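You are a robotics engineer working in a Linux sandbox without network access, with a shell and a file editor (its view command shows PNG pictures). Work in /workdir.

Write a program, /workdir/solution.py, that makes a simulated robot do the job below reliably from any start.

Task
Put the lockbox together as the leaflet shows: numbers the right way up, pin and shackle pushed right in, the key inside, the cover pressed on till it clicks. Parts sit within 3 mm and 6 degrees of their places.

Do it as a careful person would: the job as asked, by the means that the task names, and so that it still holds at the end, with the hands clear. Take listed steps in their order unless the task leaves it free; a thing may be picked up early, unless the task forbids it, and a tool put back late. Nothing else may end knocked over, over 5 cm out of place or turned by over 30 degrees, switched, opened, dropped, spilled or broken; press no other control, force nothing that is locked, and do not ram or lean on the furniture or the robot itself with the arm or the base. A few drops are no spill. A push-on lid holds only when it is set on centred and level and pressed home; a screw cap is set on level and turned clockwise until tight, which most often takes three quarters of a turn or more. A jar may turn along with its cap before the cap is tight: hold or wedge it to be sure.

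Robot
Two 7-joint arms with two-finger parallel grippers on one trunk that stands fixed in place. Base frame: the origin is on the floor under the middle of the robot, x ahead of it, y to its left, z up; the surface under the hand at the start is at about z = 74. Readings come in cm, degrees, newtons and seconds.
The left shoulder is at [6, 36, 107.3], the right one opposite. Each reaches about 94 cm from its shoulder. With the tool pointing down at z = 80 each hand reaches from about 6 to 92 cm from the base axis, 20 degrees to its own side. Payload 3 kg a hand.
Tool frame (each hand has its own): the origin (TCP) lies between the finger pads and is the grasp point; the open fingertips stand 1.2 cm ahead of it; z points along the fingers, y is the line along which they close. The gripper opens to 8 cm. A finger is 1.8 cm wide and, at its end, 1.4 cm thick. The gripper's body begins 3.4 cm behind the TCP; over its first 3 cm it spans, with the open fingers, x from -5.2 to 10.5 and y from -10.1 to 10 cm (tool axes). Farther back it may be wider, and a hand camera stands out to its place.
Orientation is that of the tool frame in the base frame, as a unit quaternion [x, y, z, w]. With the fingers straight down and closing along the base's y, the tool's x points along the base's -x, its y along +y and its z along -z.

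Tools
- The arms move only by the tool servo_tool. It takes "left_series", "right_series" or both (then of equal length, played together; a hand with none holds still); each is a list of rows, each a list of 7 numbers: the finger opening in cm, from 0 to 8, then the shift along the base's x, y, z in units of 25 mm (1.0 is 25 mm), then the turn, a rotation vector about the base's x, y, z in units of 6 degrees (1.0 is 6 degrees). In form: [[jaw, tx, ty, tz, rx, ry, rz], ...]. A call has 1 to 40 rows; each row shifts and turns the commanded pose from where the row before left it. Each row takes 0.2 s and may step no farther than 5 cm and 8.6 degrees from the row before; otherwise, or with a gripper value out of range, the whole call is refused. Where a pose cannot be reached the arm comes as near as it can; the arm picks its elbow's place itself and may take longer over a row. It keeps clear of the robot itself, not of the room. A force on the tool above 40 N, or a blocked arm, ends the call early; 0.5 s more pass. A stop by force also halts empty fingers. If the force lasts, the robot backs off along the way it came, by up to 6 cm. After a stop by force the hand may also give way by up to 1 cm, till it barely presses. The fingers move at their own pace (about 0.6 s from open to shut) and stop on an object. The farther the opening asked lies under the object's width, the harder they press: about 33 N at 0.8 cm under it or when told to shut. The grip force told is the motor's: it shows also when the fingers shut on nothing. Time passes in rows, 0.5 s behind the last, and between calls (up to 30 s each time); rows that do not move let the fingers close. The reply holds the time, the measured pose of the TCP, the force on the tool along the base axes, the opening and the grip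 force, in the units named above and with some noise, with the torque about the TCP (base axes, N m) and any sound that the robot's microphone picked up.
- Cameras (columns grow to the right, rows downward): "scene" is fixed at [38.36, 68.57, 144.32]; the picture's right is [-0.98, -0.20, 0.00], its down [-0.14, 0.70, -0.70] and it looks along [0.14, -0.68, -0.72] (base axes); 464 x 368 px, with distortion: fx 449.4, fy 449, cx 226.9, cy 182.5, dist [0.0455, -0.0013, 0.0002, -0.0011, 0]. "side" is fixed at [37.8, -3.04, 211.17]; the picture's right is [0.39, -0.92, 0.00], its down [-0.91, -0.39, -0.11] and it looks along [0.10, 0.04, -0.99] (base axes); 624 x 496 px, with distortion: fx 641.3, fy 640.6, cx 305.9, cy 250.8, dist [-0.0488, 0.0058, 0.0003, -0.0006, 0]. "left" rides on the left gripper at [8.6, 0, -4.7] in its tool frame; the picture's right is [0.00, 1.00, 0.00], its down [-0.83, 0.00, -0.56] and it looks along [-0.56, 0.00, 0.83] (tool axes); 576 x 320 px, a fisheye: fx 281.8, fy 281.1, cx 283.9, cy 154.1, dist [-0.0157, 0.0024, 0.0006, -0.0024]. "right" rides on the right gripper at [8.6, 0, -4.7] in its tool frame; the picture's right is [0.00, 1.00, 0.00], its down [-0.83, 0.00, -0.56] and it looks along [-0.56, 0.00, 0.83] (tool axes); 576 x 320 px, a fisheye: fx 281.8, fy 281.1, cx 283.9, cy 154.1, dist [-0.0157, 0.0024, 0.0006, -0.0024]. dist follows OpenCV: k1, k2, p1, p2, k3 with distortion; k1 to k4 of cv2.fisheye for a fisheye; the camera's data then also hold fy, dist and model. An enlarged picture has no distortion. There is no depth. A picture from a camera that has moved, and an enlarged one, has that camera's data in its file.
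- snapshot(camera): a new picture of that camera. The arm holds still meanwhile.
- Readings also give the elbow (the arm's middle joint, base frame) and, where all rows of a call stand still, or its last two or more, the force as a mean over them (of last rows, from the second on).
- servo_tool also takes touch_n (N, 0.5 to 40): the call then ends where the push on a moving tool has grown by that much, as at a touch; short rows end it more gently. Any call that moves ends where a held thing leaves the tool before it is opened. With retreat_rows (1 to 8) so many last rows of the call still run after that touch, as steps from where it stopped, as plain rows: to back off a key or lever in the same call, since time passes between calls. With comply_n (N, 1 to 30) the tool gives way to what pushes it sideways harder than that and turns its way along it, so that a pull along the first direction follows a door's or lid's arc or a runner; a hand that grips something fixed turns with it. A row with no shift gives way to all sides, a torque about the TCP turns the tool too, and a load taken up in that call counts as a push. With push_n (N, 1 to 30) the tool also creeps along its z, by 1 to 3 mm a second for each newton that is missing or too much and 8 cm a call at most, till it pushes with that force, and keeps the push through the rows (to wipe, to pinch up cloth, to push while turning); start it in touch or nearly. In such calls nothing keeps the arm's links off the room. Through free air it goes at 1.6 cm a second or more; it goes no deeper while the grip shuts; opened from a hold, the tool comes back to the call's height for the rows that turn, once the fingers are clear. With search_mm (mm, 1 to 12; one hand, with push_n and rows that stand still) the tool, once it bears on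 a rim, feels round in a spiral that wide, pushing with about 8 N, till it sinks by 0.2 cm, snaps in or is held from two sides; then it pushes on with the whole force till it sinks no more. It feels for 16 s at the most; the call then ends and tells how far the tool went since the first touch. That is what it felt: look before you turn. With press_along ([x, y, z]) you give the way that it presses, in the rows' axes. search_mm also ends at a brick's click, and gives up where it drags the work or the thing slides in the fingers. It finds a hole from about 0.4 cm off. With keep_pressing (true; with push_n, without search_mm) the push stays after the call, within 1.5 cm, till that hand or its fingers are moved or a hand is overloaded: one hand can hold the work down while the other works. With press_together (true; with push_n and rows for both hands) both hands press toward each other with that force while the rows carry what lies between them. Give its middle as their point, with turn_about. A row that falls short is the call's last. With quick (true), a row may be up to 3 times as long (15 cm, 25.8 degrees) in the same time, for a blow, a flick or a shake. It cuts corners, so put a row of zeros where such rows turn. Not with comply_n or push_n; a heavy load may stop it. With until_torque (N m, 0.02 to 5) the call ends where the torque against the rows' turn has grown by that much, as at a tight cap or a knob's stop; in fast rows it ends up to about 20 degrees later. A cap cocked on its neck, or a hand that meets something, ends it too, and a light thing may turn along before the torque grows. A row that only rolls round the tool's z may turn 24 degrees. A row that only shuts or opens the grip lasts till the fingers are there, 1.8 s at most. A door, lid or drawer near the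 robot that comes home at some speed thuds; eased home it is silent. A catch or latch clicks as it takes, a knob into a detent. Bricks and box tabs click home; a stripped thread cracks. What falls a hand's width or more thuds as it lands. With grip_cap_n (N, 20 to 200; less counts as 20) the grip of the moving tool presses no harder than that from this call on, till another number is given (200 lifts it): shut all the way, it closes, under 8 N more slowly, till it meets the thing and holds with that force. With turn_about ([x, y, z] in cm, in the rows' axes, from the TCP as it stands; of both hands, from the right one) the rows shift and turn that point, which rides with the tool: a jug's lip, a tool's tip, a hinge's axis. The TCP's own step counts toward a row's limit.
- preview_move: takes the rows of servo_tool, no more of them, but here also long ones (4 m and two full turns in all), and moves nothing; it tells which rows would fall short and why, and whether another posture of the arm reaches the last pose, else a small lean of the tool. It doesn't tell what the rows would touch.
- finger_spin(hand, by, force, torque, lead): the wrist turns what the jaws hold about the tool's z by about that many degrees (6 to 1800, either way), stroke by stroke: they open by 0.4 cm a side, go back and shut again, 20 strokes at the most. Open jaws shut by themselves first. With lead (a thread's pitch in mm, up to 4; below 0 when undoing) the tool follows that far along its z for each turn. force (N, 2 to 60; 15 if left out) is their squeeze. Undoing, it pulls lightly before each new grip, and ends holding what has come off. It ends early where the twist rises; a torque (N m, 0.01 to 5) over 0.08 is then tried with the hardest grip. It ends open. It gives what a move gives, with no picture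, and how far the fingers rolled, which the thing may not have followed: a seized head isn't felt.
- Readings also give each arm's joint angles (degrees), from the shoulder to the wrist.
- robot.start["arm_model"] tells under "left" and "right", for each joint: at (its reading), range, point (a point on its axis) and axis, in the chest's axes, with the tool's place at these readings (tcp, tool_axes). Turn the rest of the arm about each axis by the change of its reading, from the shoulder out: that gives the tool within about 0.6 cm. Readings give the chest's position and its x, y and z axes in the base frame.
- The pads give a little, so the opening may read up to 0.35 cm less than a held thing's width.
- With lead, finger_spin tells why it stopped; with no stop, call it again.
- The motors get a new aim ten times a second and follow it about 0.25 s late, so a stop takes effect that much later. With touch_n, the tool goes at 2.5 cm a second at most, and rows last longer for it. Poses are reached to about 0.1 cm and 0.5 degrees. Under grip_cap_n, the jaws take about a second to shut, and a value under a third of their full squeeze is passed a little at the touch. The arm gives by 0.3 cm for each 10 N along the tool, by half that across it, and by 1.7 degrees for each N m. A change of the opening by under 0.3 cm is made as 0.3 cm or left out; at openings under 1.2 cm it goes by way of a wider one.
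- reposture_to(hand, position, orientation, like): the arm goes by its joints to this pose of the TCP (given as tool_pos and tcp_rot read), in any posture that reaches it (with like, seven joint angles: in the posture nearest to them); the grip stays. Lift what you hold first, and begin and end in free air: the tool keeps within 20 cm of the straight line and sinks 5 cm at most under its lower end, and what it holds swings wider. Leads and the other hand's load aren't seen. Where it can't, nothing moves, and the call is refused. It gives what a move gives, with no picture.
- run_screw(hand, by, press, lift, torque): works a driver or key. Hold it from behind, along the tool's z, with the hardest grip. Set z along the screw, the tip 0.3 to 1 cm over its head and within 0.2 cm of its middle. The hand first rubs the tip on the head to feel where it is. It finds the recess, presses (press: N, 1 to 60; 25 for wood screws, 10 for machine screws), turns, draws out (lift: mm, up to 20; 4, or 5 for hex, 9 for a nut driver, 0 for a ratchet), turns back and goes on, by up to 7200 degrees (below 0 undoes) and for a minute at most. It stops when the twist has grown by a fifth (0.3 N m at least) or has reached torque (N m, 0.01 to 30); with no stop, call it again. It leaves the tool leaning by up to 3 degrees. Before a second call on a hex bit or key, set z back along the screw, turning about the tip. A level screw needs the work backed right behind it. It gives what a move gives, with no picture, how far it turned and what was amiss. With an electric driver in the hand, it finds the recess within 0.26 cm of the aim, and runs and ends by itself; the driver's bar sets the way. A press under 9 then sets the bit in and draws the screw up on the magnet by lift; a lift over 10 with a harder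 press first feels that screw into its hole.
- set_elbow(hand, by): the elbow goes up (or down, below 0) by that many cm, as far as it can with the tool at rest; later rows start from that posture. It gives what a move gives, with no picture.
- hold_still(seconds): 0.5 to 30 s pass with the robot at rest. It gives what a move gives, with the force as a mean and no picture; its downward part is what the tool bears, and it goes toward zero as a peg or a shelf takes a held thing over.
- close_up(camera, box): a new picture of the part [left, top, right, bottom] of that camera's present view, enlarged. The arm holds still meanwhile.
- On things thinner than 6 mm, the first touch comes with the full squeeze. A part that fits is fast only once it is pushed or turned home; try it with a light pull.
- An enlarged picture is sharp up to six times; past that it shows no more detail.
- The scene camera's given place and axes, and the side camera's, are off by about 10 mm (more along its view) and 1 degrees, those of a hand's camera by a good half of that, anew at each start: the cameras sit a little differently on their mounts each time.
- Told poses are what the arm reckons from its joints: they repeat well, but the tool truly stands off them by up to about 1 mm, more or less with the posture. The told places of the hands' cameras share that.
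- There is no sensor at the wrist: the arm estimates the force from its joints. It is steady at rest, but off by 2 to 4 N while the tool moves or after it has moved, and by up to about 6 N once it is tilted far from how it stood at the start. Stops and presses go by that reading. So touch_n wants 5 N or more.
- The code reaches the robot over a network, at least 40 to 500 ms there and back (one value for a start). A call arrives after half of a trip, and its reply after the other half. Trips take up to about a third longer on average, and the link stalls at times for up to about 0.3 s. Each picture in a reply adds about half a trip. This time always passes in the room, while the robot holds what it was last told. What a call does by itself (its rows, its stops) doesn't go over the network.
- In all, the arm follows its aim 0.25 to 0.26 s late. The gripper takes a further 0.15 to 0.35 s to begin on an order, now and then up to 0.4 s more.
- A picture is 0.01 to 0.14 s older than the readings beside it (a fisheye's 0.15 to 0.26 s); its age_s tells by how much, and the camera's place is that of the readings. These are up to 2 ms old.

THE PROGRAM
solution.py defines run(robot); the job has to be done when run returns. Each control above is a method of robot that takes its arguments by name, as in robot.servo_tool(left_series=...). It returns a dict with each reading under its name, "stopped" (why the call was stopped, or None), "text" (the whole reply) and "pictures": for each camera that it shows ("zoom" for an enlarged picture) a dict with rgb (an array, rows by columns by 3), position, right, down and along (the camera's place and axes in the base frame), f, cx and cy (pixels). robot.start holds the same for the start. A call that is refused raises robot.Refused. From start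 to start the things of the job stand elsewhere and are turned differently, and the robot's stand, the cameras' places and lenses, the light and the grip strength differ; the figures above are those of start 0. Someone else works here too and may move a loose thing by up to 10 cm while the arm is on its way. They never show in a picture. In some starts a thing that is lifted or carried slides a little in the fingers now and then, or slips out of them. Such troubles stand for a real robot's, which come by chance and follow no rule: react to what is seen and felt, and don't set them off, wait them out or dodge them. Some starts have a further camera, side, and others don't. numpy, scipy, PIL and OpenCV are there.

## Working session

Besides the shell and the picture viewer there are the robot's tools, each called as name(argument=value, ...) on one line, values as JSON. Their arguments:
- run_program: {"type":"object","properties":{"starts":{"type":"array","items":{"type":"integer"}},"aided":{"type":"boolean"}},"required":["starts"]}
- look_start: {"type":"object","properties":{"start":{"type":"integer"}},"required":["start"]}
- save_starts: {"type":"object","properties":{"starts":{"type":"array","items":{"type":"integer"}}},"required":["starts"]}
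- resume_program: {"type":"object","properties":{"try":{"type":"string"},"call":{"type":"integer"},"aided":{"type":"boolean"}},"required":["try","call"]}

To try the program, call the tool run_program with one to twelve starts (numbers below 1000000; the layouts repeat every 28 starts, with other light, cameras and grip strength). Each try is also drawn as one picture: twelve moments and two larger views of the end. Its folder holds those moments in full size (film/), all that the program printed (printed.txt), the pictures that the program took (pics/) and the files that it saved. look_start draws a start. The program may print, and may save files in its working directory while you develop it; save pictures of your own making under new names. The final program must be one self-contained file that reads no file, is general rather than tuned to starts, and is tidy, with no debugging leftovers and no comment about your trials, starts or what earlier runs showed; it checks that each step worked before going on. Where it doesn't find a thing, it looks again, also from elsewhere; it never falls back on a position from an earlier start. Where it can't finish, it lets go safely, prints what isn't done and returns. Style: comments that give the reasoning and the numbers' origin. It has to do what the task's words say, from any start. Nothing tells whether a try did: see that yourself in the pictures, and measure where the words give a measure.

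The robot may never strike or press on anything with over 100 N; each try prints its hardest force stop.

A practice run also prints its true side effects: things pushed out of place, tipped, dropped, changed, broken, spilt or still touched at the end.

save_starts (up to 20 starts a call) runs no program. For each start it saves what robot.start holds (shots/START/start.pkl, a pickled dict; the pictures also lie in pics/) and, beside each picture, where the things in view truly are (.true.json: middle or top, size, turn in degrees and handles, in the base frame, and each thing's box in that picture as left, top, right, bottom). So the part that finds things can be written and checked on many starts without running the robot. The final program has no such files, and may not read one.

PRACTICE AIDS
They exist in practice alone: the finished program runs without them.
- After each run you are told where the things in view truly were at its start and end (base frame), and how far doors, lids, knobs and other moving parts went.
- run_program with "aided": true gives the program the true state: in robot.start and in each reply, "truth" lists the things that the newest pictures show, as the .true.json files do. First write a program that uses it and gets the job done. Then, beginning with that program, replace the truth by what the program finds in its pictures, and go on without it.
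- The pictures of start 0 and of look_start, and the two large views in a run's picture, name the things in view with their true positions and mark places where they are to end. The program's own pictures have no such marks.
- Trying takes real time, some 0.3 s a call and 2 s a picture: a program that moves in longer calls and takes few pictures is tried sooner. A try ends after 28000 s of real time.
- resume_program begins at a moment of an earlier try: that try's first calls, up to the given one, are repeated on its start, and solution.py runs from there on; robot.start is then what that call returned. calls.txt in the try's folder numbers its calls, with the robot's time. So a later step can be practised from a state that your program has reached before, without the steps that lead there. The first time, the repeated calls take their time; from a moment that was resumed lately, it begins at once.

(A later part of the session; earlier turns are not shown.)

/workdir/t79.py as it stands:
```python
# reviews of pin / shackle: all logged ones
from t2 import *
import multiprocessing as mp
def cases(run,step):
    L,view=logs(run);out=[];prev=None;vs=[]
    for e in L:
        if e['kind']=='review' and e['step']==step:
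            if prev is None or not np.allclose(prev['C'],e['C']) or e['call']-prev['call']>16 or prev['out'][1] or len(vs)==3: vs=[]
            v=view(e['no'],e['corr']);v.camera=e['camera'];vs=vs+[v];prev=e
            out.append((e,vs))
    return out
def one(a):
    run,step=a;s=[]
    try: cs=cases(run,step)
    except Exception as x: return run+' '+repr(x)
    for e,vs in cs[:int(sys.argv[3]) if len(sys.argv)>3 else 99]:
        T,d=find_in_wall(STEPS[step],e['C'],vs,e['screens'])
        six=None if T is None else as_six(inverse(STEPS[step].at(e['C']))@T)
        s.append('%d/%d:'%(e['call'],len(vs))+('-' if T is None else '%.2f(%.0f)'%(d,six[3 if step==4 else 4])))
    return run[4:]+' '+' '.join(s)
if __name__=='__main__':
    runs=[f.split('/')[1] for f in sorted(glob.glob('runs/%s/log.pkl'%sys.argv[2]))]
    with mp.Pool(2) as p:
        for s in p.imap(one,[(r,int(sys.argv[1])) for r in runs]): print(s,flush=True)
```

```bash
cd /workdir; cat src/70_plan.py
```

```text
# ---------------------------------------------------------------------------
# Planning: which arm takes what, in which grip, and where it goes
# ---------------------------------------------------------------------------

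HOVER = 8.0  # from this far above a grip the camera has the part in the middle of its picture
ELBOW_ROOM = 3.0  # left round what is set down: a finger and its way to open


@dataclass(frozen=True, eq=False)
class Grip:
    G: np.ndarray  # the tool's pose in the part's frame
    width: float  # of the part between the pads
    opening: float
    cost: float  # 0 if the part can go into the case in this grip
    settle: np.ndarray = field(default_factory=lambda: np.eye(4))  # from how the part is to lie to how it is let go


def grips(at, yaws, width, opening, cost=0):
    """Upright grips with the TCP at `at`, and leaning ones whose fingertips come just as far down."""
    for yaw in yaws:
        for lean in (0, 12, -12, 24, -24, 36, -36):
            rise = TIP * (math.cos(math.radians(lean)) - 1) + 0.9 * abs(math.sin(math.radians(lean)))
            yield Grip(at @ hand_pose((0, 0, rise), yaw, lean), width, opening, cost + abs(lean) / 12)


def over_pin(x):
    """Upright over a point of a pin that lies on its head and its tip, the fingertips just off the table."""
    return shift(x, 0, 0) @ turn(Y, 3.3) @ shift(0, 0, TIP + 0.09 - carry(PIN_LYING.lift, x * X)[2])


def standing_up(yaw):
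    """A flat wheel is taken with the hand leaning one way and let go with it leaning the other way, each as far
    as the hand clears the table. It is then 11 degrees short of upright, and would take 21 to fall back."""
    G = inverse(WHEEL_FLAT.lift) @ turn(Z, yaw) @ hand_pose((0.32, 0, 1.57), 0, 48)
    return Grip(G, 3.0, 4.4, 1, pose(0.15 * Z, (hand_pose((0, 0, 0), 0, -31) @ inverse(G))[:3, :3]))


STANDING_UP = [standing_up(yaw) for yaw in range(0, 360, 20)]
# If the hand has no room to lean so far, the wheel is first carried as it lies to where it has.
CARRYING_FLAT = [replace(grip, settle=inverse(WHEEL_STANDING.lift) @ WHEEL_FLAT.lift)
                 for grip in grips(inverse(WHEEL_FLAT.lift) @ shift(0, 0, TIP + 0.1), range(0, 360, 30), 3.0, 4.2, 3)]
GRIPS = {
    # Over its centre of mass, beside the pin's head once that is in the way, or above a block that stands close by.
    CASE: [grip for y, z, cost in ((0.3, -1.2, 0), (2.6, -1.2, 2.5), (-2.2, -1.2, 3), (0.3, 0.12, 3.5))
           for grip in grips(shift(0, y, z), (90, -90), 7.8, 8.0, cost)],
    # Between the case's other wheels there is room for the fingers only on a wheel's rim.
    WHEEL: [*grips(shift(0, 0, 0.65), (0, 180), 3.0, 4.0), *grips(shift(0, 0, 0.65), (90, -90), 1.2, 2.2, 1)],
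    # Pin and shackle go in with the camera on the case's side, where it sees both. The pin's head
    # is taken so far out that the fingers clear the case when it is home.
    PIN: [*grips(over_pin(4.15), (0,), 1.2, 2.4), *grips(over_pin(4.15), (180,), 1.2, 2.4, 1),
          *grips(over_pin(0), (0, 180), 0.46, 1.6, 3), *grips(over_pin(-2), (0, 180), 0.46, 1.6, 4)],
    SHACKLE: [*grips(shift(0, 1.2, 0.9), (90,), 5.1, 6.3), *grips(shift(0, 1.2, 0.9), (-90,), 5.1, 6.3, 1),
              *grips(shift(0, -0.5, 0.9), (90, -90), 5.1, 6.3, 1), *grips(shift(0, -2.2, 0.9), (90, -90), 5.1, 6.3, 2)],
    KEY: [*grips(shift(-1.56, 0, 1.15), (0, 180), 2.5, 3.6)],
    COVER: [*grips(shift(0, -2.67, 1.75), (0, 180), 1.25, 3.0)],
}
# Above these points of a part the shut fingertips can bear on it.
BEARINGS = {KEY: [(-1.56, 0, 0)], PIN: [(3.8, 0, 0), (-2, 0, 0)], WHEEL: [(0, 0, 0)],
            SHACKLE: [(0, 3.75, 0), *((x, y, 0) for x in (LEG, -LEG) for y in (1, -3))]}


@dataclass(frozen=True, eq=False)
class Step:
    name: str
    part: Part
    home: np.ndarray  # the part's pose in the finished case
    over: tuple  # from there to where it is clear of the case's top
    feelers: tuple  # if it is stopped, it is tried this far off, in turn: about as far as its place takes it from
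    way: np.ndarray = None  # from home to where a part that is pushed in from the side starts

    def at(self, C, offset=(0, 0, 0)):
        return C @ pose(offset) @ self.home

    def station(self, C, G):
        """Where the part is held while it and the case are measured: beside the case, where it stands
        out against the table. The camera is then over the case, or leans so as to see it."""
        if self.way is None:
            beside = -np.sign(G[0, 0]) * (CASE.high[0] + self.part.high[0] + 1.1)
            return self.at(C, self.over + (beside - self.home[0, 3]) * X)
        return self.at(C, self.way + self.over) @ G @ turn(Y, 30) @ inverse(G)


# In the leaflet's order. Pin and shackle start with their tips 0.5 cm before the wall.
STEPS = [*(Step(f"wheel {k + 1}", WHEEL, pose(AXLE + x * X), (0, 0, 3.9), (0.12 * X,)) for k, x in enumerate(CRADLES)),
         Step("pin", PIN, pose(AXLE + 0.85 * X), (0, 0, 4.5), (0.18 * Z, 0.18 * Y, 0.35 * Z), 8.1 * X),
         Step("shackle", SHACKLE, shift(0, 8.5, -1.82), (0, 0, 4.5), (0.18 * Z, 0.18 * X, 0.35 * Z), 3.95 * Y),
         Step("key", KEY, shift(0, -5.1, -1.25), (0, 0, 3.2), ()),
         Step("cover", COVER, np.eye(4), (0, 0, 3.3), (0.12 * X, 0.12 * Y))]


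def find_in_wall(step, C, views, screens):
    """A pin or shackle, and how far it is from home. If it was let go on its way in, it sags about the mouth
    of its hole, at most till it meets the table. None if it rather lies on the table before the hole."""
    part, out, length, found = step.part, unit(step.way), max(step.way), []
    models, walls = [part.edges], [(CASE.low, CASE.high)]
    if part is SHACKLE:
        # No single guise of it holds in every light.
        models, walls = [shiny_edges, SHINING.edges, shackle_edges, knob_edges], WALLS
    screens = [*screens, *((C, *wall) for wall in walls)]

    def best(T, frame, moves):
        own = inverse(frame) @ T
        merit = np.mean([merits(mounted(model, own), frame, views, moves, part.channel, 0.06, screens)
                         for model in models], 0)
        return Fit(frame @ moves[merit.argmax()] @ own, merit.max())

    mouth = C @ pose(np.where(out, CASE.high, step.home[:3, 3])) @ turn(Z, 90 * out[1])
    fall = step.home[2, 3] - CASE.low[2] - part.high[2]
    for depth in np.arange(-0.15, length - 0.5, 0.1):
        level = step.at(C, depth * out)
        lever = corners(inverse(mouth) @ level, part.low, part.high)[:, 0].max()
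        sag = min(3 + 9 * depth, math.degrees(fall / lever) + 1) / 2
        found.append((best(level, mouth, turn(Y, sag) @ grid(0, 0, 0, 0, (sag, 1.5), (sag / 2, 1.5))), depth))
    hanging, depth = max(found, key=lambda candidate: candidate[0].score)
    before = step.at(C, step.way + (0, 0, CASE.low[2] - step.home[2, 3])) @ ON_TABLE[part].lift
    lying = best(before, before, grid((1.5, 0.12), (1.5, 0.12), 0, 0, 0, (12, 2)))
    return (hanging.T, depth) if hanging.score > max(0.25, lying.score) else (None, length)


def find_in_case(step, C, views, screens):
    """Where a step's part is in or on the case (None if it isn't seen there), and whether that is its place."""
    home, view = step.at(C), views[-1]
    if step.part is WHEEL:
        # In its cradle a wheel has about 0.15 cm of play. Upright digits give over 0.4, an empty cradle about 0.
        return None, max(digits_upright(view, home @ shift(x, 0, 0)) for x in (-0.15, 0, 0.15)) > 0.22
    if step.part is KEY:
        screens = [*screens, *((C, *wall) for wall in WALLS)]
        return None, contrast(KEY, measure(KEY, home, view, 0.45, 12, screens).T, view, screens) > 0.4
    if step.part is COVER:
        T, score = best_fit(measure_cover(home @ shift(x, 0, 0), views, screens) for x in (0, -1.2, 1.2))
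        distance, angle = gap(T, home)
        return (T, distance < 0.45 and angle < 3) if score > 0.6 else (None, False)
    T, depth = find_in_wall(step, C, views, screens)
    return T, depth < 0.2  # the task allows 0.3 cm


# place: where the thing is to end on the table, or None if it goes into the case. A grip of no width drags it there.
Move = namedtuple("Move", "cost thing arm grip place")


def has_room(arm, T, opening, heights, for_fingers=None):
    """Whether a hand can come down to a pose."""
    return (arm.comfortable(T) and arm.comfortable(raised(T, HOVER)) and clears(carry(T, HAND_POINTS), heights)
            and clears(carry(T, finger_points(opening)), heights if for_fingers is None else for_fingers))


def cheapest(moves):
    return min(moves, key=lambda move: move.cost, default=None)


class Planner:
    """Finds the next move for the steps that are left. It moves nothing."""

    def __init__(self, arms, scene, steps, mishaps):
        self.arms, self.scene, self.steps, self.mishaps = arms, scene, steps, mishaps
        # By the time of a step, the parts of the earlier ones no longer lie about.
        self.spaces, gone = {}, scene.along_with(scene.case)
        for step in steps:
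            gone = gone + scene.of(step.part)
            self.spaces[step] = scene.heights(gone)

    def cost(self, arm, T):
        """An arm likes a pose in the middle of its reach, and none at which something went wrong."""
        gaps = [gap(T, where) for who, where in self.mishaps if who is arm]
        return abs(arm.stretch(T) - 45) / 50 + 1.5 * sum(distance < 1.5 and angle < 8 for distance, angle in gaps)

    def picks(self, thing, without=()):
        if self.scene.covered(thing, without):
            return []
        heights, beside = self.scene.heights(without), self.scene.heights([thing, *without], unpropped=thing)
        return [Move(grip.cost + self.cost(arm, thing.T @ grip.G), thing, arm, grip, None)
                for arm in self.arms for grip in (STANDING_UP + CARRYING_FLAT if thing.flat else GRIPS[thing.part])
                if has_room(arm, thing.T @ grip.G, grip.opening, heights, beside)]

    def fitters(self, step, C):
        """The arms and grips with which a step can be done on a case at C."""
        heights = self.spaces[step]
        poses = [step.at(C)] if step.way is None else [step.at(C, step.way * s) for s in (1, 0, 0.5, 0.25, 0.75)]
        if not all(self.scene.top[cells(T[:3, 3])] and clears(carry(T, body_points(step.part, 0.5)), heights)
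                   for T in poses):
            return []
        return [(arm, grip) for arm in self.arms for grip in GRIPS[step.part] if not grip.cost
                and all(has_room(arm, T @ grip.G, grip.opening, heights) for T in [*poses, step.station(C, grip.G)])]

    def site_cost(self, C, picks):
        """How many parts would have to change grips for a case at C; None if a step can't be done there."""
        cost = 0
        for step in sorted(self.steps, key=lambda step: step.way is None):
            fitters = self.fitters(step, C)
            if not fitters or not self.scene.bears(C, step) or (step.way is not None and self.crowds(step, C)):
                return None
            cost += sum(not any((move.arm, move.grip) in fitters for move in moves)
                        for thing, moves in picks.items() if thing.part is step.part) / (3 if step.part is WHEEL else 1)
        return cost

    def crowds(self, step, C):
        """Whether what this step leaves standing out of the case would be too near to a later part."""
        taken = footprint(step.at(C), step.part.low, step.part.high, ELBOW_ROOM - 0.5)
        return any(taken[cells(carry(thing.T, grip.G[:3, 3]))] for later in self.steps[self.steps.index(step) + 1:]
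                   for thing in self.scene.of(later.part) for grip in GRIPS[later.part][:1])

    def places(self, thing, near):
        """Poses on bare table with room all round, the nearest first; the ways into the case stay free."""
        scene, rest = self.scene, ON_TABLE[thing.part]
        heights = scene.heights(scene.along_with(thing))
        for step in self.steps:
            if step.way is not None and thing.part is not CASE:
                heights[footprint(step.at(scene.case.T, step.way), step.part.low, step.part.high)] = np.inf
        room = scene.room(heights)
        outline = np.concatenate([carry(inverse(thing.T) @ other.T, body_points(other.part, 1.0))
                                  for other in scene.along_with(thing)])
        spots = level_grid(range(30, 72, 2), range(-40, 41, 2), scene.table).reshape(-1, 3)
        turns = [turn(Z, yaw_of(thing.T) + yaw) @ rest.lift for yaw in sorted(range(-180, 180, 15), key=abs)]
        for spot in sorted(spots, key=lambda spot: np.linalg.norm(spot[:2] - near)):
            if room[cells(spot)] > ELBOW_ROOM:
                for T in (pose(spot) @ turned for turned in turns):
                    if room[cells(carry(T, outline))].min() > ELBOW_ROOM:
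                        yield T

    def relocation(self, thing, near, judge=lambda T: 0):
        """The best way to set a thing down elsewhere; judge gives a place's cost, or None if it won't do."""
        picks, moves = sorted(self.picks(thing), key=lambda move: move.cost), []
        heights = self.scene.heights(self.scene.along_with(thing))
        for T in self.places(thing, near) if picks else ():
            cost = judge(T)
            pick = None if cost is None else next(
                (m for m in picks if has_room(m.arm, T @ m.grip.settle @ m.grip.G, m.grip.opening, heights)), None)
            if pick and (pick.grip not in CARRYING_FLAT or self.room_to_stand_up(T @ pick.grip.settle, heights)):
                T = T @ pick.grip.settle
                cost += self.cost(pick.arm, T @ pick.grip.G) + np.linalg.norm(T[:2, 3] - near) / 20
                moves.append(pick._replace(cost=pick.cost + cost, place=T))
                if len(moves) == 60:
                    break
        return cheapest(moves)

    def room_to_stand_up(self, T, heights):
        """In several grips, as the wheel won't come to lie exactly at T."""
        return sum(has_room(arm, T @ grip.G, grip.opening, heights) for arm in self.arms for grip in STANDING_UP) > 2

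    def clearing(self, thing):
        """A way to move a neighbour that keeps the fingers from a thing."""
        for other in sorted(self.scene.things, key=lambda other: gap(other.T, thing.T)[0]):
            if other.rest and other is not thing and self.picks(thing, self.scene.along_with(other)):
                move = self.case_move() if other.part is CASE else self.aside(other)
                if move:
                    return move
        return None

    def aside(self, thing):
        """A way to set a thing down well clear of where it is."""
        taken = footprint(*thing.box(), ELBOW_ROOM)

        def judge(T):
            if taken[cells(carry(T, body_points(thing.part, 1.0)))].any():
                return None
            return self.site_cost(T, {}) if thing.part is CASE else 0

        return self.relocation(thing, np.array([45.0, thing.T[1, 3]]), judge)

    def dragging(self, thing):
        """A way to draw a thing into the open under the shut fingertips, if that gives it clearly more room."""
        scene, part, moves = self.scene, thing.part, []
        free = thing.rest is ON_WOOD[part] or (thing.rest.lift is not None and not thing.rest.propped)
        if part not in BEARINGS or not free or scene.covered(thing, ()):
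            return None
        heights, outline = scene.heights([thing], 0.1), carry(thing.T, body_points(part, 0.5))
        room, ways = scene.room(heights), level_grid(range(-9, 10), range(-9, 10), 0.0).reshape(-1, 3)
        lengths = np.linalg.norm(ways, axis=1)
        rooms = np.array([room[cells(outline + share * ways[:, None])].min(1) for share in np.linspace(0, 1, 12)])
        gains = np.minimum(rooms[-1], ELBOW_ROOM + 0.5) - rooms[0] - 0.1 * lengths
        gains *= rooms.min(0) > np.minimum(rooms[0], 0.3) - 0.3
        half = part.high[0] if thing.flat else part.high[2]
        for top in carry(thing.T, BEARINGS[part]) + half * Z:
            # Pressed on top of a block, it might take the block along, so it then goes only a little way.
            high = top[2] > scene.table + 2 * half + 0.7
            best = (gains * (lengths < (3.2 if high else np.inf))).argmax()
            beside = scene.heights([thing], 0.1, thing) if high else heights
            for arm, yaw, (x, y) in itertools.product(self.arms, range(0, 360, 30), (
                    (0, 0), (0.6, 0), (-0.6, 0), (0, 0.9), (0, -0.9))) if gains[best] > 0.8 else ():
                T = hand_pose(top + TIP * Z, yaw) @ shift(x, y, 0)
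                if all(has_room(arm, pose(share * ways[best]) @ T, 0.0, heights, beside) for share in (0, 0.5, 1)):
                    clearance = room[cells(corners(T, (-0.9, -1.45, 0), (0.9, 1.45, 0)))].min().clip(0, 0.8)
                    cost = self.cost(arm, T) + math.hypot(x, y) + 2 * (high - clearance)
                    grip = Grip(inverse(thing.T) @ T, 0, 0, 0)
                    moves.append(Move(cost, thing, arm, grip, pose(ways[best]) @ thing.T))
        return cheapest(moves)

    def free_picks(self):
        """How each loose thing could be taken, were the case and the other wheels out of the way."""
        return {thing: self.picks(thing, self.scene.along_with(self.scene.case) + self.scene.of(WHEEL))
                for thing in self.scene.things if thing.rest}

    def case_move(self):
        picks = self.free_picks()
        # Both arms work well in front of the robot's middle.
        return self.relocation(self.scene.case, np.array([44.0, 0.0]), lambda C: self.site_cost(C, picks))

    def next_move(self):
        case, step = self.scene.case, self.steps[0]
        if self.site_cost(case.T, {}) is None:
            return self.case_move() or self.clearing(case)
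        if self.steps == STEPS:
            # Moving the empty case once may save several parts a change of grip.
            move = self.case_move()
            if move and move.cost + 0.5 < self.site_cost(case.T, self.free_picks()):
                return move
        things, fitters = self.scene.of(step.part), self.fitters(step, case.T)
        for thing in things:
            # Where two grips have failed, the map is wrong about the room.
            failures = sum(gap(where, thing.T)[0] < 5 for _, where in self.mishaps)
            move = failures % 3 == 2 and thing.table_rest is not WHEEL_STANDING and self.dragging(thing)
            if move:
                return move
        # A part from the table is taken more exactly than one that has fallen onto a block.
        direct = cheapest(move._replace(cost=move.cost + self.cost(move.arm, step.at(case.T) @ move.grip.G)
                                        + 3 * (thing.rest is ON_WOOD[step.part]))
                          for thing in things for move in self.picks(thing) if (move.arm, move.grip) in fitters)
        if direct and direct.cost < 3:
            return direct
        for thing in things:
            heights = self.scene.heights([thing])
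            move = self.relocation(thing, np.array([48.0, (thing.T[1, 3] + case.T[1, 3]) / 2]), lambda T: min(
                (self.cost(arm, T @ grip.G) for arm, grip in fitters
                 if has_room(arm, T @ grip.G, grip.opening, heights)), default=None))
            if move:
                return move
        last_resorts = (way(thing) for way in (self.clearing, self.dragging) for thing in things)
        return direct or next(filter(None, last_resorts), None)
```

```bash
cd /workdir; cat src/30_parts.py; cat src/10_geom.py
```

```text
# ---------------------------------------------------------------------------
# The parts' shapes (cm), measured in enlarged pictures. In the finished box all their frames
# lie as the case's does: x toward the pin's head, y toward the shackle, z up.
# ---------------------------------------------------------------------------

@dataclass(frozen=True, eq=False)
class Part:
    name: str
    edges: object  # eye -> Edges, both in the part's frame
    channel: str  # the picture in which it is dark
    low: tuple  # two corners of the box round it
    high: tuple
    seen: float = 0.45  # least share of its edges that a close look has to find


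AXLE = np.array([0.0, 0.2, -0.89])  # on the line of the pin; the case's origin is the middle of its top
CRADLES = (-1.8, 0.0, 1.8)
LEAFLET_SLOPE = 60.0
LEG = 2.21  # the shackle's legs and their holes lie this far from the middle


# The case's side walls, and the walls across it round key pocket, wheel compartment and slot.
WALLS = [*(((x0, -7.2, -3.8), (x1, 7.2, 0)) for x0, x1 in ((-3.9, -3.29), (3.29, 3.9))),
         *(((-3.9, y0, -3.8), (3.9, y1, 0)) for y0, y1 in ((-7.2, -6.7), (-3.51, -3.0), (3.4, 3.93), (5.2, 7.2)))]


def case_edges(eye, against=lambda outline: outline):
    """The outline (without the feet), and the rims of key pocket, wheel compartment and slot."""
    return join(against(box_outline((-3.9, -7.2, -3.63), (3.9, 7.2, 0), eye)), opening(-3.2, 3.2, -6.7, -3.51, 0),
                opening(-3.29, 3.29, -3.0, 3.4, 0), opening(-3.29, 3.29, 3.93, 5.2, 0))


def wheel_edges(eye):
    """The white band's borders, and the black faces' outlines."""
    near = np.sign(eye[0])
    found = []
    for side in (1, -1):
        border = ring(side * 0.49, 1.595, 60)
        # Seen at a flat angle, the band hides the far black face and meets the background itself.
        black = (side == near) | (facing(border, eye) > 0.5)
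        found.append(select(border._replace(inward=black[:, None] * side * X), facing(border, eye) > 0.2))
    front, back = ring(near * 0.595, 1.545, 60), ring(-near * 0.595, 1.545, 60)
    axial = abs(unit(eye)[0])
    if axial > 0.1:
        found.append(select(front, facing(front, eye) < (0.25 if axial > 0.6 else -0.15)))
    return join(*found, select(back, facing(back, eye) > 0.5))


def pin_edges(eye):
    found = [rod_outline(np.linspace(-4.0, 2.3, 25)[:, None] * X, X, 0.233, eye),
             rod_outline(np.linspace(3.2, 4.35, 8)[:, None] * X, X, 0.62, eye),
             Edges(np.tile(-4.48 * X, (3, 1)), np.tile(unit(np.cross(X, eye)), (3, 1)), np.tile(X, (3, 1)))]
    for x, side in ((3.07, -1), (4.54, 1)):
        rim = ring(x, 0.62, 32)
        outline = facing(rim, eye) * np.sign(side * (x - eye[0])) > 0.2
        found.append(select(rim._replace(inward=rim.inward * 0 - side * X), outline))
    return join(*found)


def bent_rod(radius, eye, dark=1.0):
    """The shackle's bow, and its legs down to their necks."""
    angle = np.radians(np.linspace(10, 170, 24))[:, None]
    out = np.cos(angle) * X + np.sin(angle) * Y
    legs = [rod_outline(x * X + np.linspace(-3.4, 1.4, 20)[:, None] * Y, Y, radius, eye, dark) for x in (LEG, -LEG)]
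    return join(rod_outline(1.54 * Y + LEG * out, np.cross(Z, out), radius, eye, dark), *legs)


def shackle_edges(eye):
    """The rod, with the neck and the knob at each of its ends."""
    found = [bent_rod(0.39, eye)]
    for x in (LEG, -LEG):
        found.append(rod_outline(x * X + np.linspace(-4.1, -3.87, 3)[:, None] * Y, Y, 0.25, eye))
        knob = np.array([x, -4.36, 0])
        sight = unit(eye - knob)
        ahead = unit(sight * sight[1] - Y)
        angle = np.radians(np.linspace(-90, 90, 13))[:, None]
        out = np.cos(angle) * ahead + np.sin(angle) * np.cross(ahead, sight)
        found.append(Edges(knob + 0.39 * out, np.cross(sight, out), -out))
    return join(*found)


def gleam_edges(eye, half_width=0.17):
    """The bright line along the top of the shackle, and the bright spots on its knobs."""
    spot = placed(turn(Y, 90), ring(0, half_width, 10))
    knobs = [placed(shift(x, -4.36, 0), spot._replace(inward=-spot.inward)) for x in (LEG, -LEG)]
    return placed(shift(0, 0, 0.1), join(bent_rod(half_width, eye, -1.0), *knobs))


def shiny_edges(eye):
    """Steel mirrors what is round it, so either side of its outline may be the darker."""
    return either_way(shackle_edges(eye))


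def knob_edges(eye):
    """In the dark of the case's slot, the shackle's necks and knobs are bright."""
    outline = shackle_edges(eye)
    return select(outline._replace(inward=-outline.inward), outline.points[:, 1] < -3.5)


def leg_edges(eye):
    outline = shackle_edges(eye)
    return select(outline, outline.points[:, 1] < 1.6)


def bow_edges(eye):
    outline = shackle_edges(eye)
    return select(outline, outline.points[:, 1] > 0.5)


def key_edges(eye):
    """The red head, a square with round corners and 0.86 cm high under its bevels, and the blade."""
    found = []
    for quarter in range(4):
        side = join(line((1.26, -0.65, 0), (1.26, 0.65, 0), -X, 0.15),
                    placed(shift(0.65, 0.65, 0) @ turn(Y, -90), select(ring(0, 0.61, 16), slice(13, 16))))
        found.append(placed(shift(-1.56, 0, 0) @ turn(Z, 90 * quarter), side))
    head = join(*found)
    head = select(head, (head.points[:, 0] < -0.4) | (abs(head.points[:, 1]) > 0.5))
    head = head._replace(points=head.points - 0.43 * np.sign(facing(head, eye))[:, None] * Z)
    return join(head, line((0.3, -0.45, 0), (2.3, -0.45, 0), Y, 0.12), line((0.3, 0.35, 0), (2.3, 0.35, 0), -Y))


def letter_edges(eye):
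    """The straight strokes of the word KEYS on the cover."""
    return join(*(line((*a, 0.35), (*b, 0.35), inward, 0.11) for a, b, inward in (
        ((-2.14, -5.82), (-2.14, -4.65), -X), ((-0.96, -5.82), (-0.96, -4.65), -X),
        ((-0.96, -5.82), (-0.04, -5.82), -Y), ((-0.96, -4.65), (-0.04, -4.65), Y),
        ((0.44, -5.82), (0.44, -5.35), -X), ((0.75, -5.82), (0.75, -5.35), X))))


def plate_edges(eye):
    """The cover's plate and its three windows."""
    top = 0.35
    found = [box_outline((-3.89, -7.2, 0), (3.89, 7.2, top), eye)]
    for x in CRADLES:
        # Of a window's wall that the eye sees, it is the lower edge that stands out.
        for side in (1, -1):
            wall = x + side * 0.76
            z = top * (side * (eye[0] - wall) > 0)
            found.append(line((wall, -1.34, z), (wall, 1.73, z), side * X))
        z = top * (eye[1] > 1.73)
        found.append(line((x - 0.76, 1.73, z), (x + 0.76, 1.73, z), Y))
    return join(*found)


def cover_edges(eye):
    """Where the plate mirrors the sun, it is brighter than what is round it."""
    return join(either_way(plate_edges(eye)), letter_edges(eye))


def leaflet_edges(eye):
    """The leaflet's lower edge and its three darkest drawings; the origin is under the middle of that edge."""
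    found = [line((-21, 0.5, 0), (21, 0.5, 0), -Y, 1.5)]
    for drawing in (((-19.5, 18.6), (-12.1, 16.4), (-10.6, 19.1), (-10.6, 20.6), (-17.3, 22.6), (-19.6, 20)),
                    ((0.6, 6.5), (6.5, 4.9), (7.9, 7.3), (7.8, 9), (2.6, 10.3), (0.6, 8.4)),
                    ((10.5, 5.6), (16.9, 5.6), (16.9, 9.1), (10.5, 9.1))):
        outline = np.c_[drawing, np.zeros(len(drawing))]
        found += [line(a, b, np.cross(Z, b - a), 0.8) for a, b in zip(outline, np.roll(outline, -1, 0))]
    return placed(turn(X, LEAFLET_SLOPE), join(*found))


CASE = Part("case", case_edges, "slate", (-3.9, -7.2, -3.8), (3.9, 7.2, 0))
WHEEL = Part("wheel", wheel_edges, "grey", (-0.6, -1.55, -1.55), (0.6, 1.55, 1.55))
PIN = Part("pin", pin_edges, "brass", (-4.55, -0.65, -0.65), (4.55, 0.65, 0.65))
SHACKLE = Part("shackle", shiny_edges, "grey", (-2.65, -4.75, -0.4), (2.65, 4.15, 0.4))
KEY = Part("key", key_edges, "warm", (-2.8, -1.3, -0.5), (2.8, 1.3, 0.5))
COVER = Part("cover", cover_edges, "slate", (-3.9, -7.2, -1.5), (3.9, 7.2, 1.55))
LEAFLET = Part("leaflet", leaflet_edges, "grey", (-21, 0, 0), (21, 19.5, 26.5))

LETTERS = replace(COVER, edges=letter_edges)
DARK_COVER = replace(COVER, edges=lambda eye: join(plate_edges(eye), letter_edges(eye)))  # from afar
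# Steel has little colour of its own. It shows by its gleam, by the shade round it, or against wood.
GLEAM, SHADE = replace(SHACKLE, edges=gleam_edges), replace(SHACKLE, edges=functools.partial(bent_rod, 0.58))
STEEL = replace(SHACKLE, edges=shackle_edges, channel="steel")
SHINING = replace(SHACKLE, edges=lambda eye: join(shiny_edges(eye), gleam_edges(eye, 0.25)))  # from close by


def corners(T, low, high, margin=0.0):
    ends = np.array([np.subtract(low, margin), np.add(high, margin)])
    return carry(T, [ends[index, range(3)] for index in np.ndindex(2, 2, 2)])


def pad_edges(width):
    """The black finger pads' edges on the camera's side, in the tool's frame."""
    found = []
    for side in (1, -1):
        def corner(x, y, z):
            return x, side * (width / 2 + y), z
        found += [line(corner(0.93, 0.2, 0.957), corner(0.93, 0.935, 0.957), -Z, 0.06),
                  line(corner(0.93, 0.935, 0.957), corner(0.93, 0.935, -0.595), -side * Y, 0.1),
                  line(corner(0.93, 0.805, -0.595), corner(-0.76, 0.805, -0.595), -side * Y, 0.1),
                  line(corner(-0.76, 0.805, -0.595), corner(-0.76, 0.2, -0.595), X, 0.06)]
    return lambda eye: join(*found)


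TIP = 1.24  # the fingertips touch things this far ahead of the TCP
# The hand's body, its camera, the box at its back and the wrist, in the tool's frame.
HAND_BOXES = (((-3.1, -10.1, -10), (3.1, 10.1, -3.4)), ((3, -1.6, -9), (10.6, 1.6, -4.4)),
              ((-5.3, -3, -8.2), (-3, 3, -4.6)), ((-4.6, -4.6, -22), (4.6, 4.6, -10)))


def finger_boxes(width):
    """Both fingers at an opening: 1.8 by 1.45 cm at the end, and thicker toward the hand."""
    return [((-half, min(ys), back), (half, max(ys), front))
            for half, thick, back, front in ((0.9, 1.45, -0.6, TIP), (1.0, 2.0, -1.8, -0.6), (1.1, 2.7, -3.4, -1.8))
            for ys in (np.array([width / 2, width / 2 + thick]) * side for side in (1, -1))]


def skin(boxes, spacing):
    """Points all over the faces of some boxes."""
    points = []
    for low, high in boxes:
        axes = [np.linspace(a, b, 2 + int((b - a) / spacing)) for a, b in zip(low, high)]
        for k in range(3):
            faces = axes[:k] + [axes[k][[0, -1]]] + axes[k + 1:]
            points.append(np.stack(np.meshgrid(*faces), -1).reshape(-1, 3))
    return np.concatenate(points)


HAND_POINTS = skin(HAND_BOXES, 1.4)


@functools.cache
def finger_points(width):
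    return skin(finger_boxes(width), 0.6)
"""Puts the lockbox together in the leaflet's order: three number wheels, pin, shackle, key, cover.

The hands' cameras are calibrated on their own finger pads, and the table's height is felt. Wide pictures
then give a map of the table, and a planner picks one move at a time: an arm and a grip that get a part
into the case, or else a move that makes this possible. Each part is measured from close by before it is
taken, and again in the fingers, by fitting its edges to an enlarged picture. It is lowered or pushed in by
feel, and a step counts only once the part is seen in its place. Whatever goes wrong, the hand puts down
what it holds and the table is mapped anew.
"""

import contextlib
import functools
import itertools
import math
from collections import Counter, namedtuple
from dataclasses import dataclass, field, replace

import cv2
import numpy as np
from scipy import ndimage
from scipy.spatial.transform import Rotation

# ---------------------------------------------------------------------------
# Poses: 4 x 4 matrices, cm and degrees
# ---------------------------------------------------------------------------

X, Y, Z = np.eye(3)


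def unit(v):
    v = np.asarray(v, float)
    return v / np.maximum(np.linalg.norm(v, axis=-1, keepdims=True), 1e-12)


def pose(place=(0, 0, 0), axes=np.eye(3)):
    T = np.eye(4)
    T[:3, :3], T[:3, 3] = axes, place
    return T


def shift(x, y, z):
    return pose((x, y, z))


def turn(axis, degrees=1.0):
    return pose(axes=Rotation.from_rotvec(np.asarray(axis, float) * degrees, degrees=True).as_matrix())


def inverse(T):
    return pose(-T[:3, :3].T @ T[:3, 3], T[:3, :3].T)


def carry(T, points):
    return np.asarray(points, float) @ T[:3, :3].T + T[:3, 3]


def rotation_vector(T):
    return Rotation.from_matrix(T[:3, :3]).as_rotvec(degrees=True)


def as_pose(six):
    """Pose from a shift (cm) and a rotation vector (degrees)."""
    return pose(six[:3]) @ turn(six[3:])


def as_six(T):
    return np.r_[T[:3, 3], rotation_vector(T)]


def yaw_of(T):
    return math.degrees(math.atan2(T[1, 0], T[0, 0]))


def gap(A, B):
    """Distance and angle between two poses."""
    return np.linalg.norm(A[:3, 3] - B[:3, 3]), np.linalg.norm(rotation_vector(inverse(A) @ B))


def between(A, B, share):
    """The pose that lies this share of the straight way from A to B."""
    return pose(A[:3, 3] + share * (B[:3, 3] - A[:3, 3]),
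                (turn(rotation_vector(B @ inverse(A)), share) @ A)[:3, :3])


def raised(T, by):
    return shift(0, 0, by) @ T
```

```bash
cd /workdir; ls runs/065_start222 | head -20; ls runs/065_start222 | wc -l; grep -n -A40 "x 2.9" runs/065_start222/dbg.txt | cut -c1-260 | head -90
```

```text
calls.txt
dbg.txt
film
film.png
joints.pkl
log.pkl
map056.png
map1022.png
map1109.png
map1199.png
map1286.png
map1364.png
map1458.png
map1554.png
map1647.png
map166.png
map1719.png
map1797.png
map1884.png
map1975.png
249
79:[393] 994s DROP cover x 2.9 [2.9 0.2 0.5] yaw 0 tilt 5;
80-[393] 994s !! injected drop; looking again
81-[400] 1012s   unwound right [-9.5, -48.8, -10.7, 164.7, -9.0, 63.9, -12.5]
82-[451] 1066s   measure cover 0.41 [ -0.17  -0.24   0.68   5.97 -26.65  -7.74]
83-[451] 1066s   measure cover 0.41 [  0.94  -0.28   0.6   10.66 -17.58  -4.52]
84-[451] 1066s   measure cover 0.54 [ 0.35  0.04  0.53 -2.62  3.82  0.67]
85-[451] 1066s   review cover False 
86-[455] 1070s   review cover False 
87-[459] 1081s   review cover False 
88-[459] 1081s REVIEW done: 6
89-[459] 1081s SURVEY case(44.2 0.4 -148)
90-[464] 1093s   unwound right [-9.5, -48.8, -10.7, 164.7, -9.1, 63.9, -12.2]
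91-[522] 1154s   measure cover 0.41 [ -0.23  -0.27   0.6   10.6  -18.58  -4.28]
92-[522] 1154s   measure cover 0.40 [  1.03  -0.09   0.09   9.05 -14.28  -3.85]
93-[522] 1154s   measure cover 0.54 [ 0.36  0.07  0.54 -2.83  3.75  0.68]
94-[522] 1154s   review cover False 
95-[526] 1158s   review cover False 
96-[530] 1169s   review cover False 
97-[530] 1169s REVIEW done: 6
98-[530] 1169s SURVEY case(44.2 0.4 -148)
99-[534] 1176s   measure case 0.57 [ 0.04  0.02  0.01 -0.15]
100-[534] 1176s   measure case 0.30 [-0.   -0.6   0.01 -0.01]
101-[534] 1176s   measure case 0.30 [-0.    0.7   0.01 -0.01]
102-[534] 1176s   measure case 0.39 [-0.01 -0.37  0.04 -0.04]
103-[534] 1176s   measure case 0.39 [-0.01  0.93  0.04 -0.04]
104-[534] 1176s   measure case 0.35 [-0.02  0.5   0.07 -0.06]
105-[537] 1178s    stop stopped in row 2 (right hand): the force on the tool passed its limit at 49 N (the reading []
106-[537] 1179s !! the right hand didn't get where it was sent (stopped in row 2 (right hand): the force on the tool passed its limit at 49 N (the readings are from after the stop); the commanded pose is now the measured one); looking again
107-[543] 1188s   unwound right [-9.3, -48.9, -10.8, 164.6, -9.1, 64.1, -12.2]
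108-[605] 1258s   measure cover 0.49 [ -0.23   0.03   0.25  -3.04 -20.84   1.01]
109-[605] 1258s   measure cover 0.42 [  0.87  -0.21   0.48   5.65 -12.16  -4.02]
110-[605] 1258s   measure cover 0.53 [ 0.29 -0.01  0.57 -2.98  3.82  0.69]
111-[605] 1258s   review cover False 
112-[610] 1263s   review cover False 
113-[615] 1275s   review cover False 
114-[615] 1275s REVIEW done: 6
115-[615] 1275s SURVEY case(44.2 0.3 -149)
116-[619] 1282s   measure case 0.51 [ 0.01 -0.02  0.04  0.13]
117-[619] 1282s   measure case 0.32 [-0.01 -0.56  0.03  0.02]
118-[619] 1282s   measure case 0.35 [-0.01 -0.65  0.03  0.03]
119-[619] 1282s   measure case 0.42 [-0.01 -0.4   0.02  0.02]
```

```bash
cd /workdir; cat dbg.py; cat resume.py; cat stress3.py; cat t2.py | head -60; cat t86.py
```

```text
# ===== development hooks =====
import pickle as _pk, time as _tm, traceback as _tb
np.set_printoptions(suppress=True,precision=2,linewidth=220)
MOST_MOVES=36;DROPS=[]
_TRUTH={};_LOG=[];_J=[];_ST={'n':0,'job':None,'pic':0}
class _Robot:
    def __init__(s,r): s._r=r;s.start=r.start;s.Refused=r.Refused
    def __getattr__(s,k):
        f=getattr(s._r,k)
        def g(**kw):
            job=_ST['job'];key=[q for q in kw if q.endswith('_series')]
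            if k=='servo_tool' and job and job.move and _ST.get('rows') is not None:
                rows=kw[key[0]];n=_ST['rows']
                if n<len(rows):
                    _ST['rows']=None
                    if n: f(**{**kw,key[0]:rows[:n]});_ST['n']+=1
                    _ST['n']+=1;r=dict(f(**{key[0]:[[min(8,job.move.grip.width+1)]+[0]*6]*2}));r['stopped']='injected: the held thing left the tool'
                    _p('   stop INJECTED at',r[key[0][:-7]+'_tool_pos']);return r
                _ST['rows']-=len(rows)
            _ST['n']+=1;r=f(**kw)
            if k=='close_up': _ST['pic']+=1
            for t in r.get('truth') or (): _TRUTH[t['name']]=t
            if k=='servo_tool':
                h=[l for l in r['text'].split('\n') if l.startswith('heard')]
                if r['stopped'] or h: _p('   stop',(r['stopped'] or '')[:260 if '40 N' in (r['stopped'] or '') else 90],h)
            if k=='servo_tool' and 'short' in r['text']: _p('   short',r['text'][:160].replace('\n',' '))
            if 'clock' in r: _ST['t']=r['clock']
            if k=='servo_tool':
                h='left' if 'left_series' in kw else 'right';_J.append((_ST['n'],h,r[h+'_tool_pos'],r[h+'_joint angles']))
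            if k=='preview_move' and 'fall short' in r['text']: _p('   preview',r['text'][:200].replace('\n',' '))
            return r
        return g
def _p(*a):
  with open('dbg.txt','a') as f: print('[%d] %.0fs'%(_ST['n'],_ST.get('t',0)),*a,file=f)
_print=print
def print(*a,file=None):
    if file is None: _p('!!',*a);_print(*[str(x)[:70] if 'Traceback' not in str(x) else str(x)[-600:] for x in a])
    else: _print(*a,file=file)
def _note(name,view,items,screens=()):
    im=view.rgb[:,:,::-1].copy()
    for k,(m,T) in enumerate(items):
        for q in trace(m,T,view,screens).pixels:
            if abs(q).max()<5000: cv2.circle(im,tuple(np.round(q*16).astype(int)),10,[(0,0,255),(0,255,0),(255,255,0)][k%3],-1,cv2.LINE_AA,4)
    cv2.putText(im,'%d %s'%(_ST['n'],name),(4,16),0,.55,(0,255,255),1)
    cv2.imwrite('n%03d_%s.jpg'%(_ST['n'],name.split()[0]),im,[1,80])
_look_in=Arm.look_in
def _li(s,box):
    v=_look_in(s,box);v.no=_ST['pic'];v.corr=(s.T,s.mount);return v
Arm.look_in=_li
def _rec(kind,view,**kw): _LOG.append(dict(kind=kind,no=view.no,call=_ST['n'],corr=view.corr,**kw))
_measure,_mc,_mh,_ms,_mf=measure,measure_tilted,measure_held,measure_slide,measure_fallen
def measure(part,T,view,radius,angle,screens=(),spread=FLAT):
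    f=_measure(part,T,view,radius,angle,screens,spread);_p('  measure',part.name,'%.2f'%f.score,as_six(inverse(T)@f.T)[[0,1,2,5]])
    _note('%s %.2f'%(part.name,f.score),view,[(part.edges,f.T)],screens);_rec('measure',view,part=part.name,T=T,out=f.T,score=f.score,screens=screens);return f
def measure_tilted(part,T,views,screens=()):
    f=_mc(part,T,views,screens)
    if len(views)==1:
        _p('  measure cover %.2f'%f.score,as_six(inverse(T)@f.T));_note('cover %.2f'%f.score,views[0],[(COVER.edges,f.T)],screens);_rec('cover',views[0],T=T,out=f.T,score=f.score,screens=screens)
    return f
def measure_fallen(part,T,views,screens):
    f=_mf(part,T,views,screens);_p('  FALLEN',part.name,'%.2f'%f.score,len(views),f.T[:3,3],np.degrees(np.arcsin(f.T[2,:2])).round(),'off',(f.T-T)[:3,3])
    _note('fallen %.2f'%f.score,views[-1],[(part.edges,f.T)],screens)
    _LOG.append(dict(kind='fallen',call=_ST['n'],views=[(v.no,v.corr) for v in views],part=part.name,T=T,out=f.T,score=f.score,screens=screens));return f
def measure_held(part,T,view,screens):
    f=_mh(part,T,view,screens);_p('  held',part.name,'%.2f'%f.score,as_six(inverse(view.tool)@f.T@inverse(T)@view.tool))
    _note('held %.2f'%f.score,view,[(part.edges,f.T)],screens);_rec('held',view,part=part.name,T=T,out=f.T,score=f.score,screens=screens);return f
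def measure_slide(T,view,way,distances,screens):
    part=CASE;f=_ms(T,view,way,distances,screens);_p('  slide %.2f'%f.score,'%.2f'%((f.T-T)[:3,3]@way))
    _note('slide %.2f'%f.score,view,[(part.edges,f.T)],screens);_rec('slide',view,T=T,out=f.T,score=f.score,screens=screens,way=way);return f
def _wrap(cls,name,after=None,before=None):
    f=getattr(cls,name)
    def g(s,*a,**k):
        if before: before(s,*a,**k)
        r=f(s,*a,**k)
        if after: after(s,r,*a,**k)
        return r
    setattr(cls,name,g)
def _desc(m):
    return 'none' if not m else '%s at %s %d, %s arm, cost %.1f (grip %d lean %d) %s'%(m.thing.part.name,m.thing.T[:2,3].round(1),yaw_of(m.thing.T),m.arm.name,m.cost,m.grip.cost,np.linalg.norm(lean_and_yaw(m.thing.T@m.grip.G)[0]),'' if m.place is None else '-> %s %d'%(m.place[:2,3],yaw_of(m.place)))
_wrap(Planner,'next_move',lambda s,r:_p('PLAN',s.steps[0].name,':',_desc(r)))
_fit=fit
def fit(*a,**k):
    r=_fit(*a,**k);_ST['fit']=r.score;return r
_wrap(Arm,'calibrate',lambda s,r:_p('cal',s.name,'%.2f'%_ST.get('fit',0),as_six(inverse(s.told_mount)@s.mount)))
_wrap(Job,'feel_table',lambda s,r,a:_p('table %.3f'%s.table,a.force))
def _map(job,*a):
    sc=job.scene;_p('SURVEY',*['%s(%.1f %.1f %d)'%(t.part.name,*t.T[:2,3],yaw_of(t.T)) for t in sc.things if t.rest])
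    h=sc.heights();im=np.zeros(MAP_SHAPE+(3,),np.uint8);im[sc.bare]=(200,200,200);k=h>job.table
    im[k]=cv2.applyColorMap(np.uint8(np.clip((h-74)*30,0,255)),cv2.COLORMAP_JET)[k];cv2.imwrite('map%03d.png'%_ST['n'],np.ascontiguousarray(im[::-1,::-1]))
    _LOG.append(dict(kind='survey',call=_ST['n'],views=[(o.view.no,o.view.corr) for o in sc.overviews],table=job.table,done=[STEPS.index(s) for s in job.done],things=[(t.part.name,t.T) for t in sc.things]))
_wrap(Job,'survey',_map)
_wrap(Job,'take',lambda s,r,m:_p('  taken, width',m.arm.width))
_wrap(Job,'lower',lambda s,r,arm,goal,*a:_p('  lowered',(arm.T-goal)[:3,3],arm.force,'rows left',_ST.get('rows')))
_wrap(Job,'slide_home',lambda s,r,arm,step:_p('  slide_home',r,as_six(inverse(step.at(s.scene.case.T))@arm.T@inverse(s.G)),arm.force))
_du=digits_upright
def digits_upright(view,W):
    r=_du(view,W);abs(r)>.15 and _p('  digits %.2f'%r);return r
_fic=find_in_case
def find_in_case(step,C,views,screens):
    r=_fic(step,C,views,screens);_rec('review',views[-1],step=STEPS.index(step),C=C,out=r,screens=screens,camera=views[-1].camera)
    _p('  review',step.name,r[1],'' if r[0] is None else as_six(inverse(step.at(C))@r[0]))
    _note('review',views[-1],[(step.part.edges,step.at(C) if r[0] is None else r[0])],screens)
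    return r
_wrap(Job,'review',lambda s,r,*a:_p('REVIEW done:',len(s.done)))
_wrap(Arm,'unwind',lambda s,r:_p('  unwound',s.name,s.joints))
_wrap(Job,'press_on',lambda s,r,arm,home:_p('  press_on',r,(arm.T-home)[:3,3],arm.force))
_wrap(Job,'__init__',lambda s,r,*a:_ST.update(job=s))
_wrap(Job,'take',None,lambda s,m:_arm_drop(m))
def _arm_drop(m):
    _ST['rows']=None
    for k,(name,rows) in enumerate(DROPS):
        if name==m.thing.part.name: _ST['rows']=rows;del DROPS[k];break
_run=run
def run(robot):
    t=_tm.time()
    try: _run(_Robot(robot))
    except Exception: print(_tb.format_exc())
    _pk.dump(_LOG,open('log.pkl','wb'));_pk.dump(_J,open('joints.pkl','wb'));_p('real %.0fs pics %d'%(_tm.time()-t,_ST['pic']))

# ===== resume prelude =====
RES=('063_start222',6,['case','wheel','pin','shackle','key'])
_init0=Job.__init__
def _init(job,robot):
    run,done,handled=RES
    robot.start=_pk.load(open('/workdir/shots/%s/start.pkl'%run.split('start')[1],'rb'))
    _init0(job,robot);r=robot.hold_still(seconds=.5)
    for l in open('/workdir/runs/%s/dbg.txt'%run):
        if ' cal ' in l:
            a=job.arms[l.split()[3]=='right'];a.mount=a.told_mount@as_pose(np.array(l.split('[')[2].split(']')[0].split(),float));a.calibrated=True
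        if 's table ' in l: job.table,job.felt=float(l.split()[3]),True
    for a in job.arms: a.read(r);a.jaw=min(8,max(0,a.width))
    job.done=STEPS[:done];job.handled={p for p in (CASE,WHEEL,PIN,SHACKLE,KEY,COVER) if p.name in handled}
Job.__init__=_init

# ===== release the cover over the case =====
XS=[0.5,1.3,2.1,2.9,3.7,4.6,5.6,6.6]
_put_in=Job.put_in
def _pi(job,arm,step,C):
    if step.part is COVER and XS:
        x0=carry(inverse(C),(arm.T@inverse(job.G))[:3,3])[0];x=XS.pop(0)*np.sign(x0)
        arm.go(step.at(C,np.add(step.over,x*X))@job.G,step=1.5);arm.set_jaw(job.move.grip.width+1);job.robot.hold_still(seconds=1)
        r=job.robot.snapshot(camera='scene')
        _p('DROP',step.name,'x %.1f'%x,*['%s yaw %d tilt %d;'%(carry(inverse(C),t['centre']).round(1),(t['yaw']-yaw_of(C)+180)%360-180,t['tilt']) for t in r['truth'] if t['name']=='lockbox cover'])
        raise Trouble('injected drop')
    return _put_in(job,arm,step,C)
Job.put_in=_pi
from dev import *
def logs(run):
    L=pickle.load(open(f'runs/{run}/log.pkl','rb'));P=sorted(glob.glob(f'runs/{run}/pics/*_zoom.json'),key=lambda f:int(f.split('/')[-1].split('_')[0]))
    def view(no,corr):
        f=P[no-1];p=json.load(open(f));p['rgb']=cv2.imread(f[:-4]+'png')[:,:,::-1].copy();return View(p,*corr) if isinstance(corr,tuple) else oldview(p,corr)
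    return L,view
from t79 import *
def one(run):
    s=[]
    try: cs=cases(run,6)
    except Exception as x: return run
    for e,vs in cs:
        home=STEPS[6].at(e['C']);fs=[measure_cover(home@shift(x,0,0),vs,e['screens']) for x in (0,-1.2,1.2)];T,sc=best_fit(fs)
        s.append('%d/%d old %s new %.2f(%.2f) %.2f %.1f'%(e['call'],len(vs),e['out'][1],sc,fs[0].score,*gap(T,home)))
    return run[4:]+' '+' | '.join(s)
if __name__=='__main__':
    runs=[f.split('/')[1] for f in sorted(glob.glob('runs/04[23689]_*/log.pkl')+glob.glob('runs/054*/log.pkl'))]
    with mp.Pool(2) as p: print('\n'.join(p.map(one,runs)))
```

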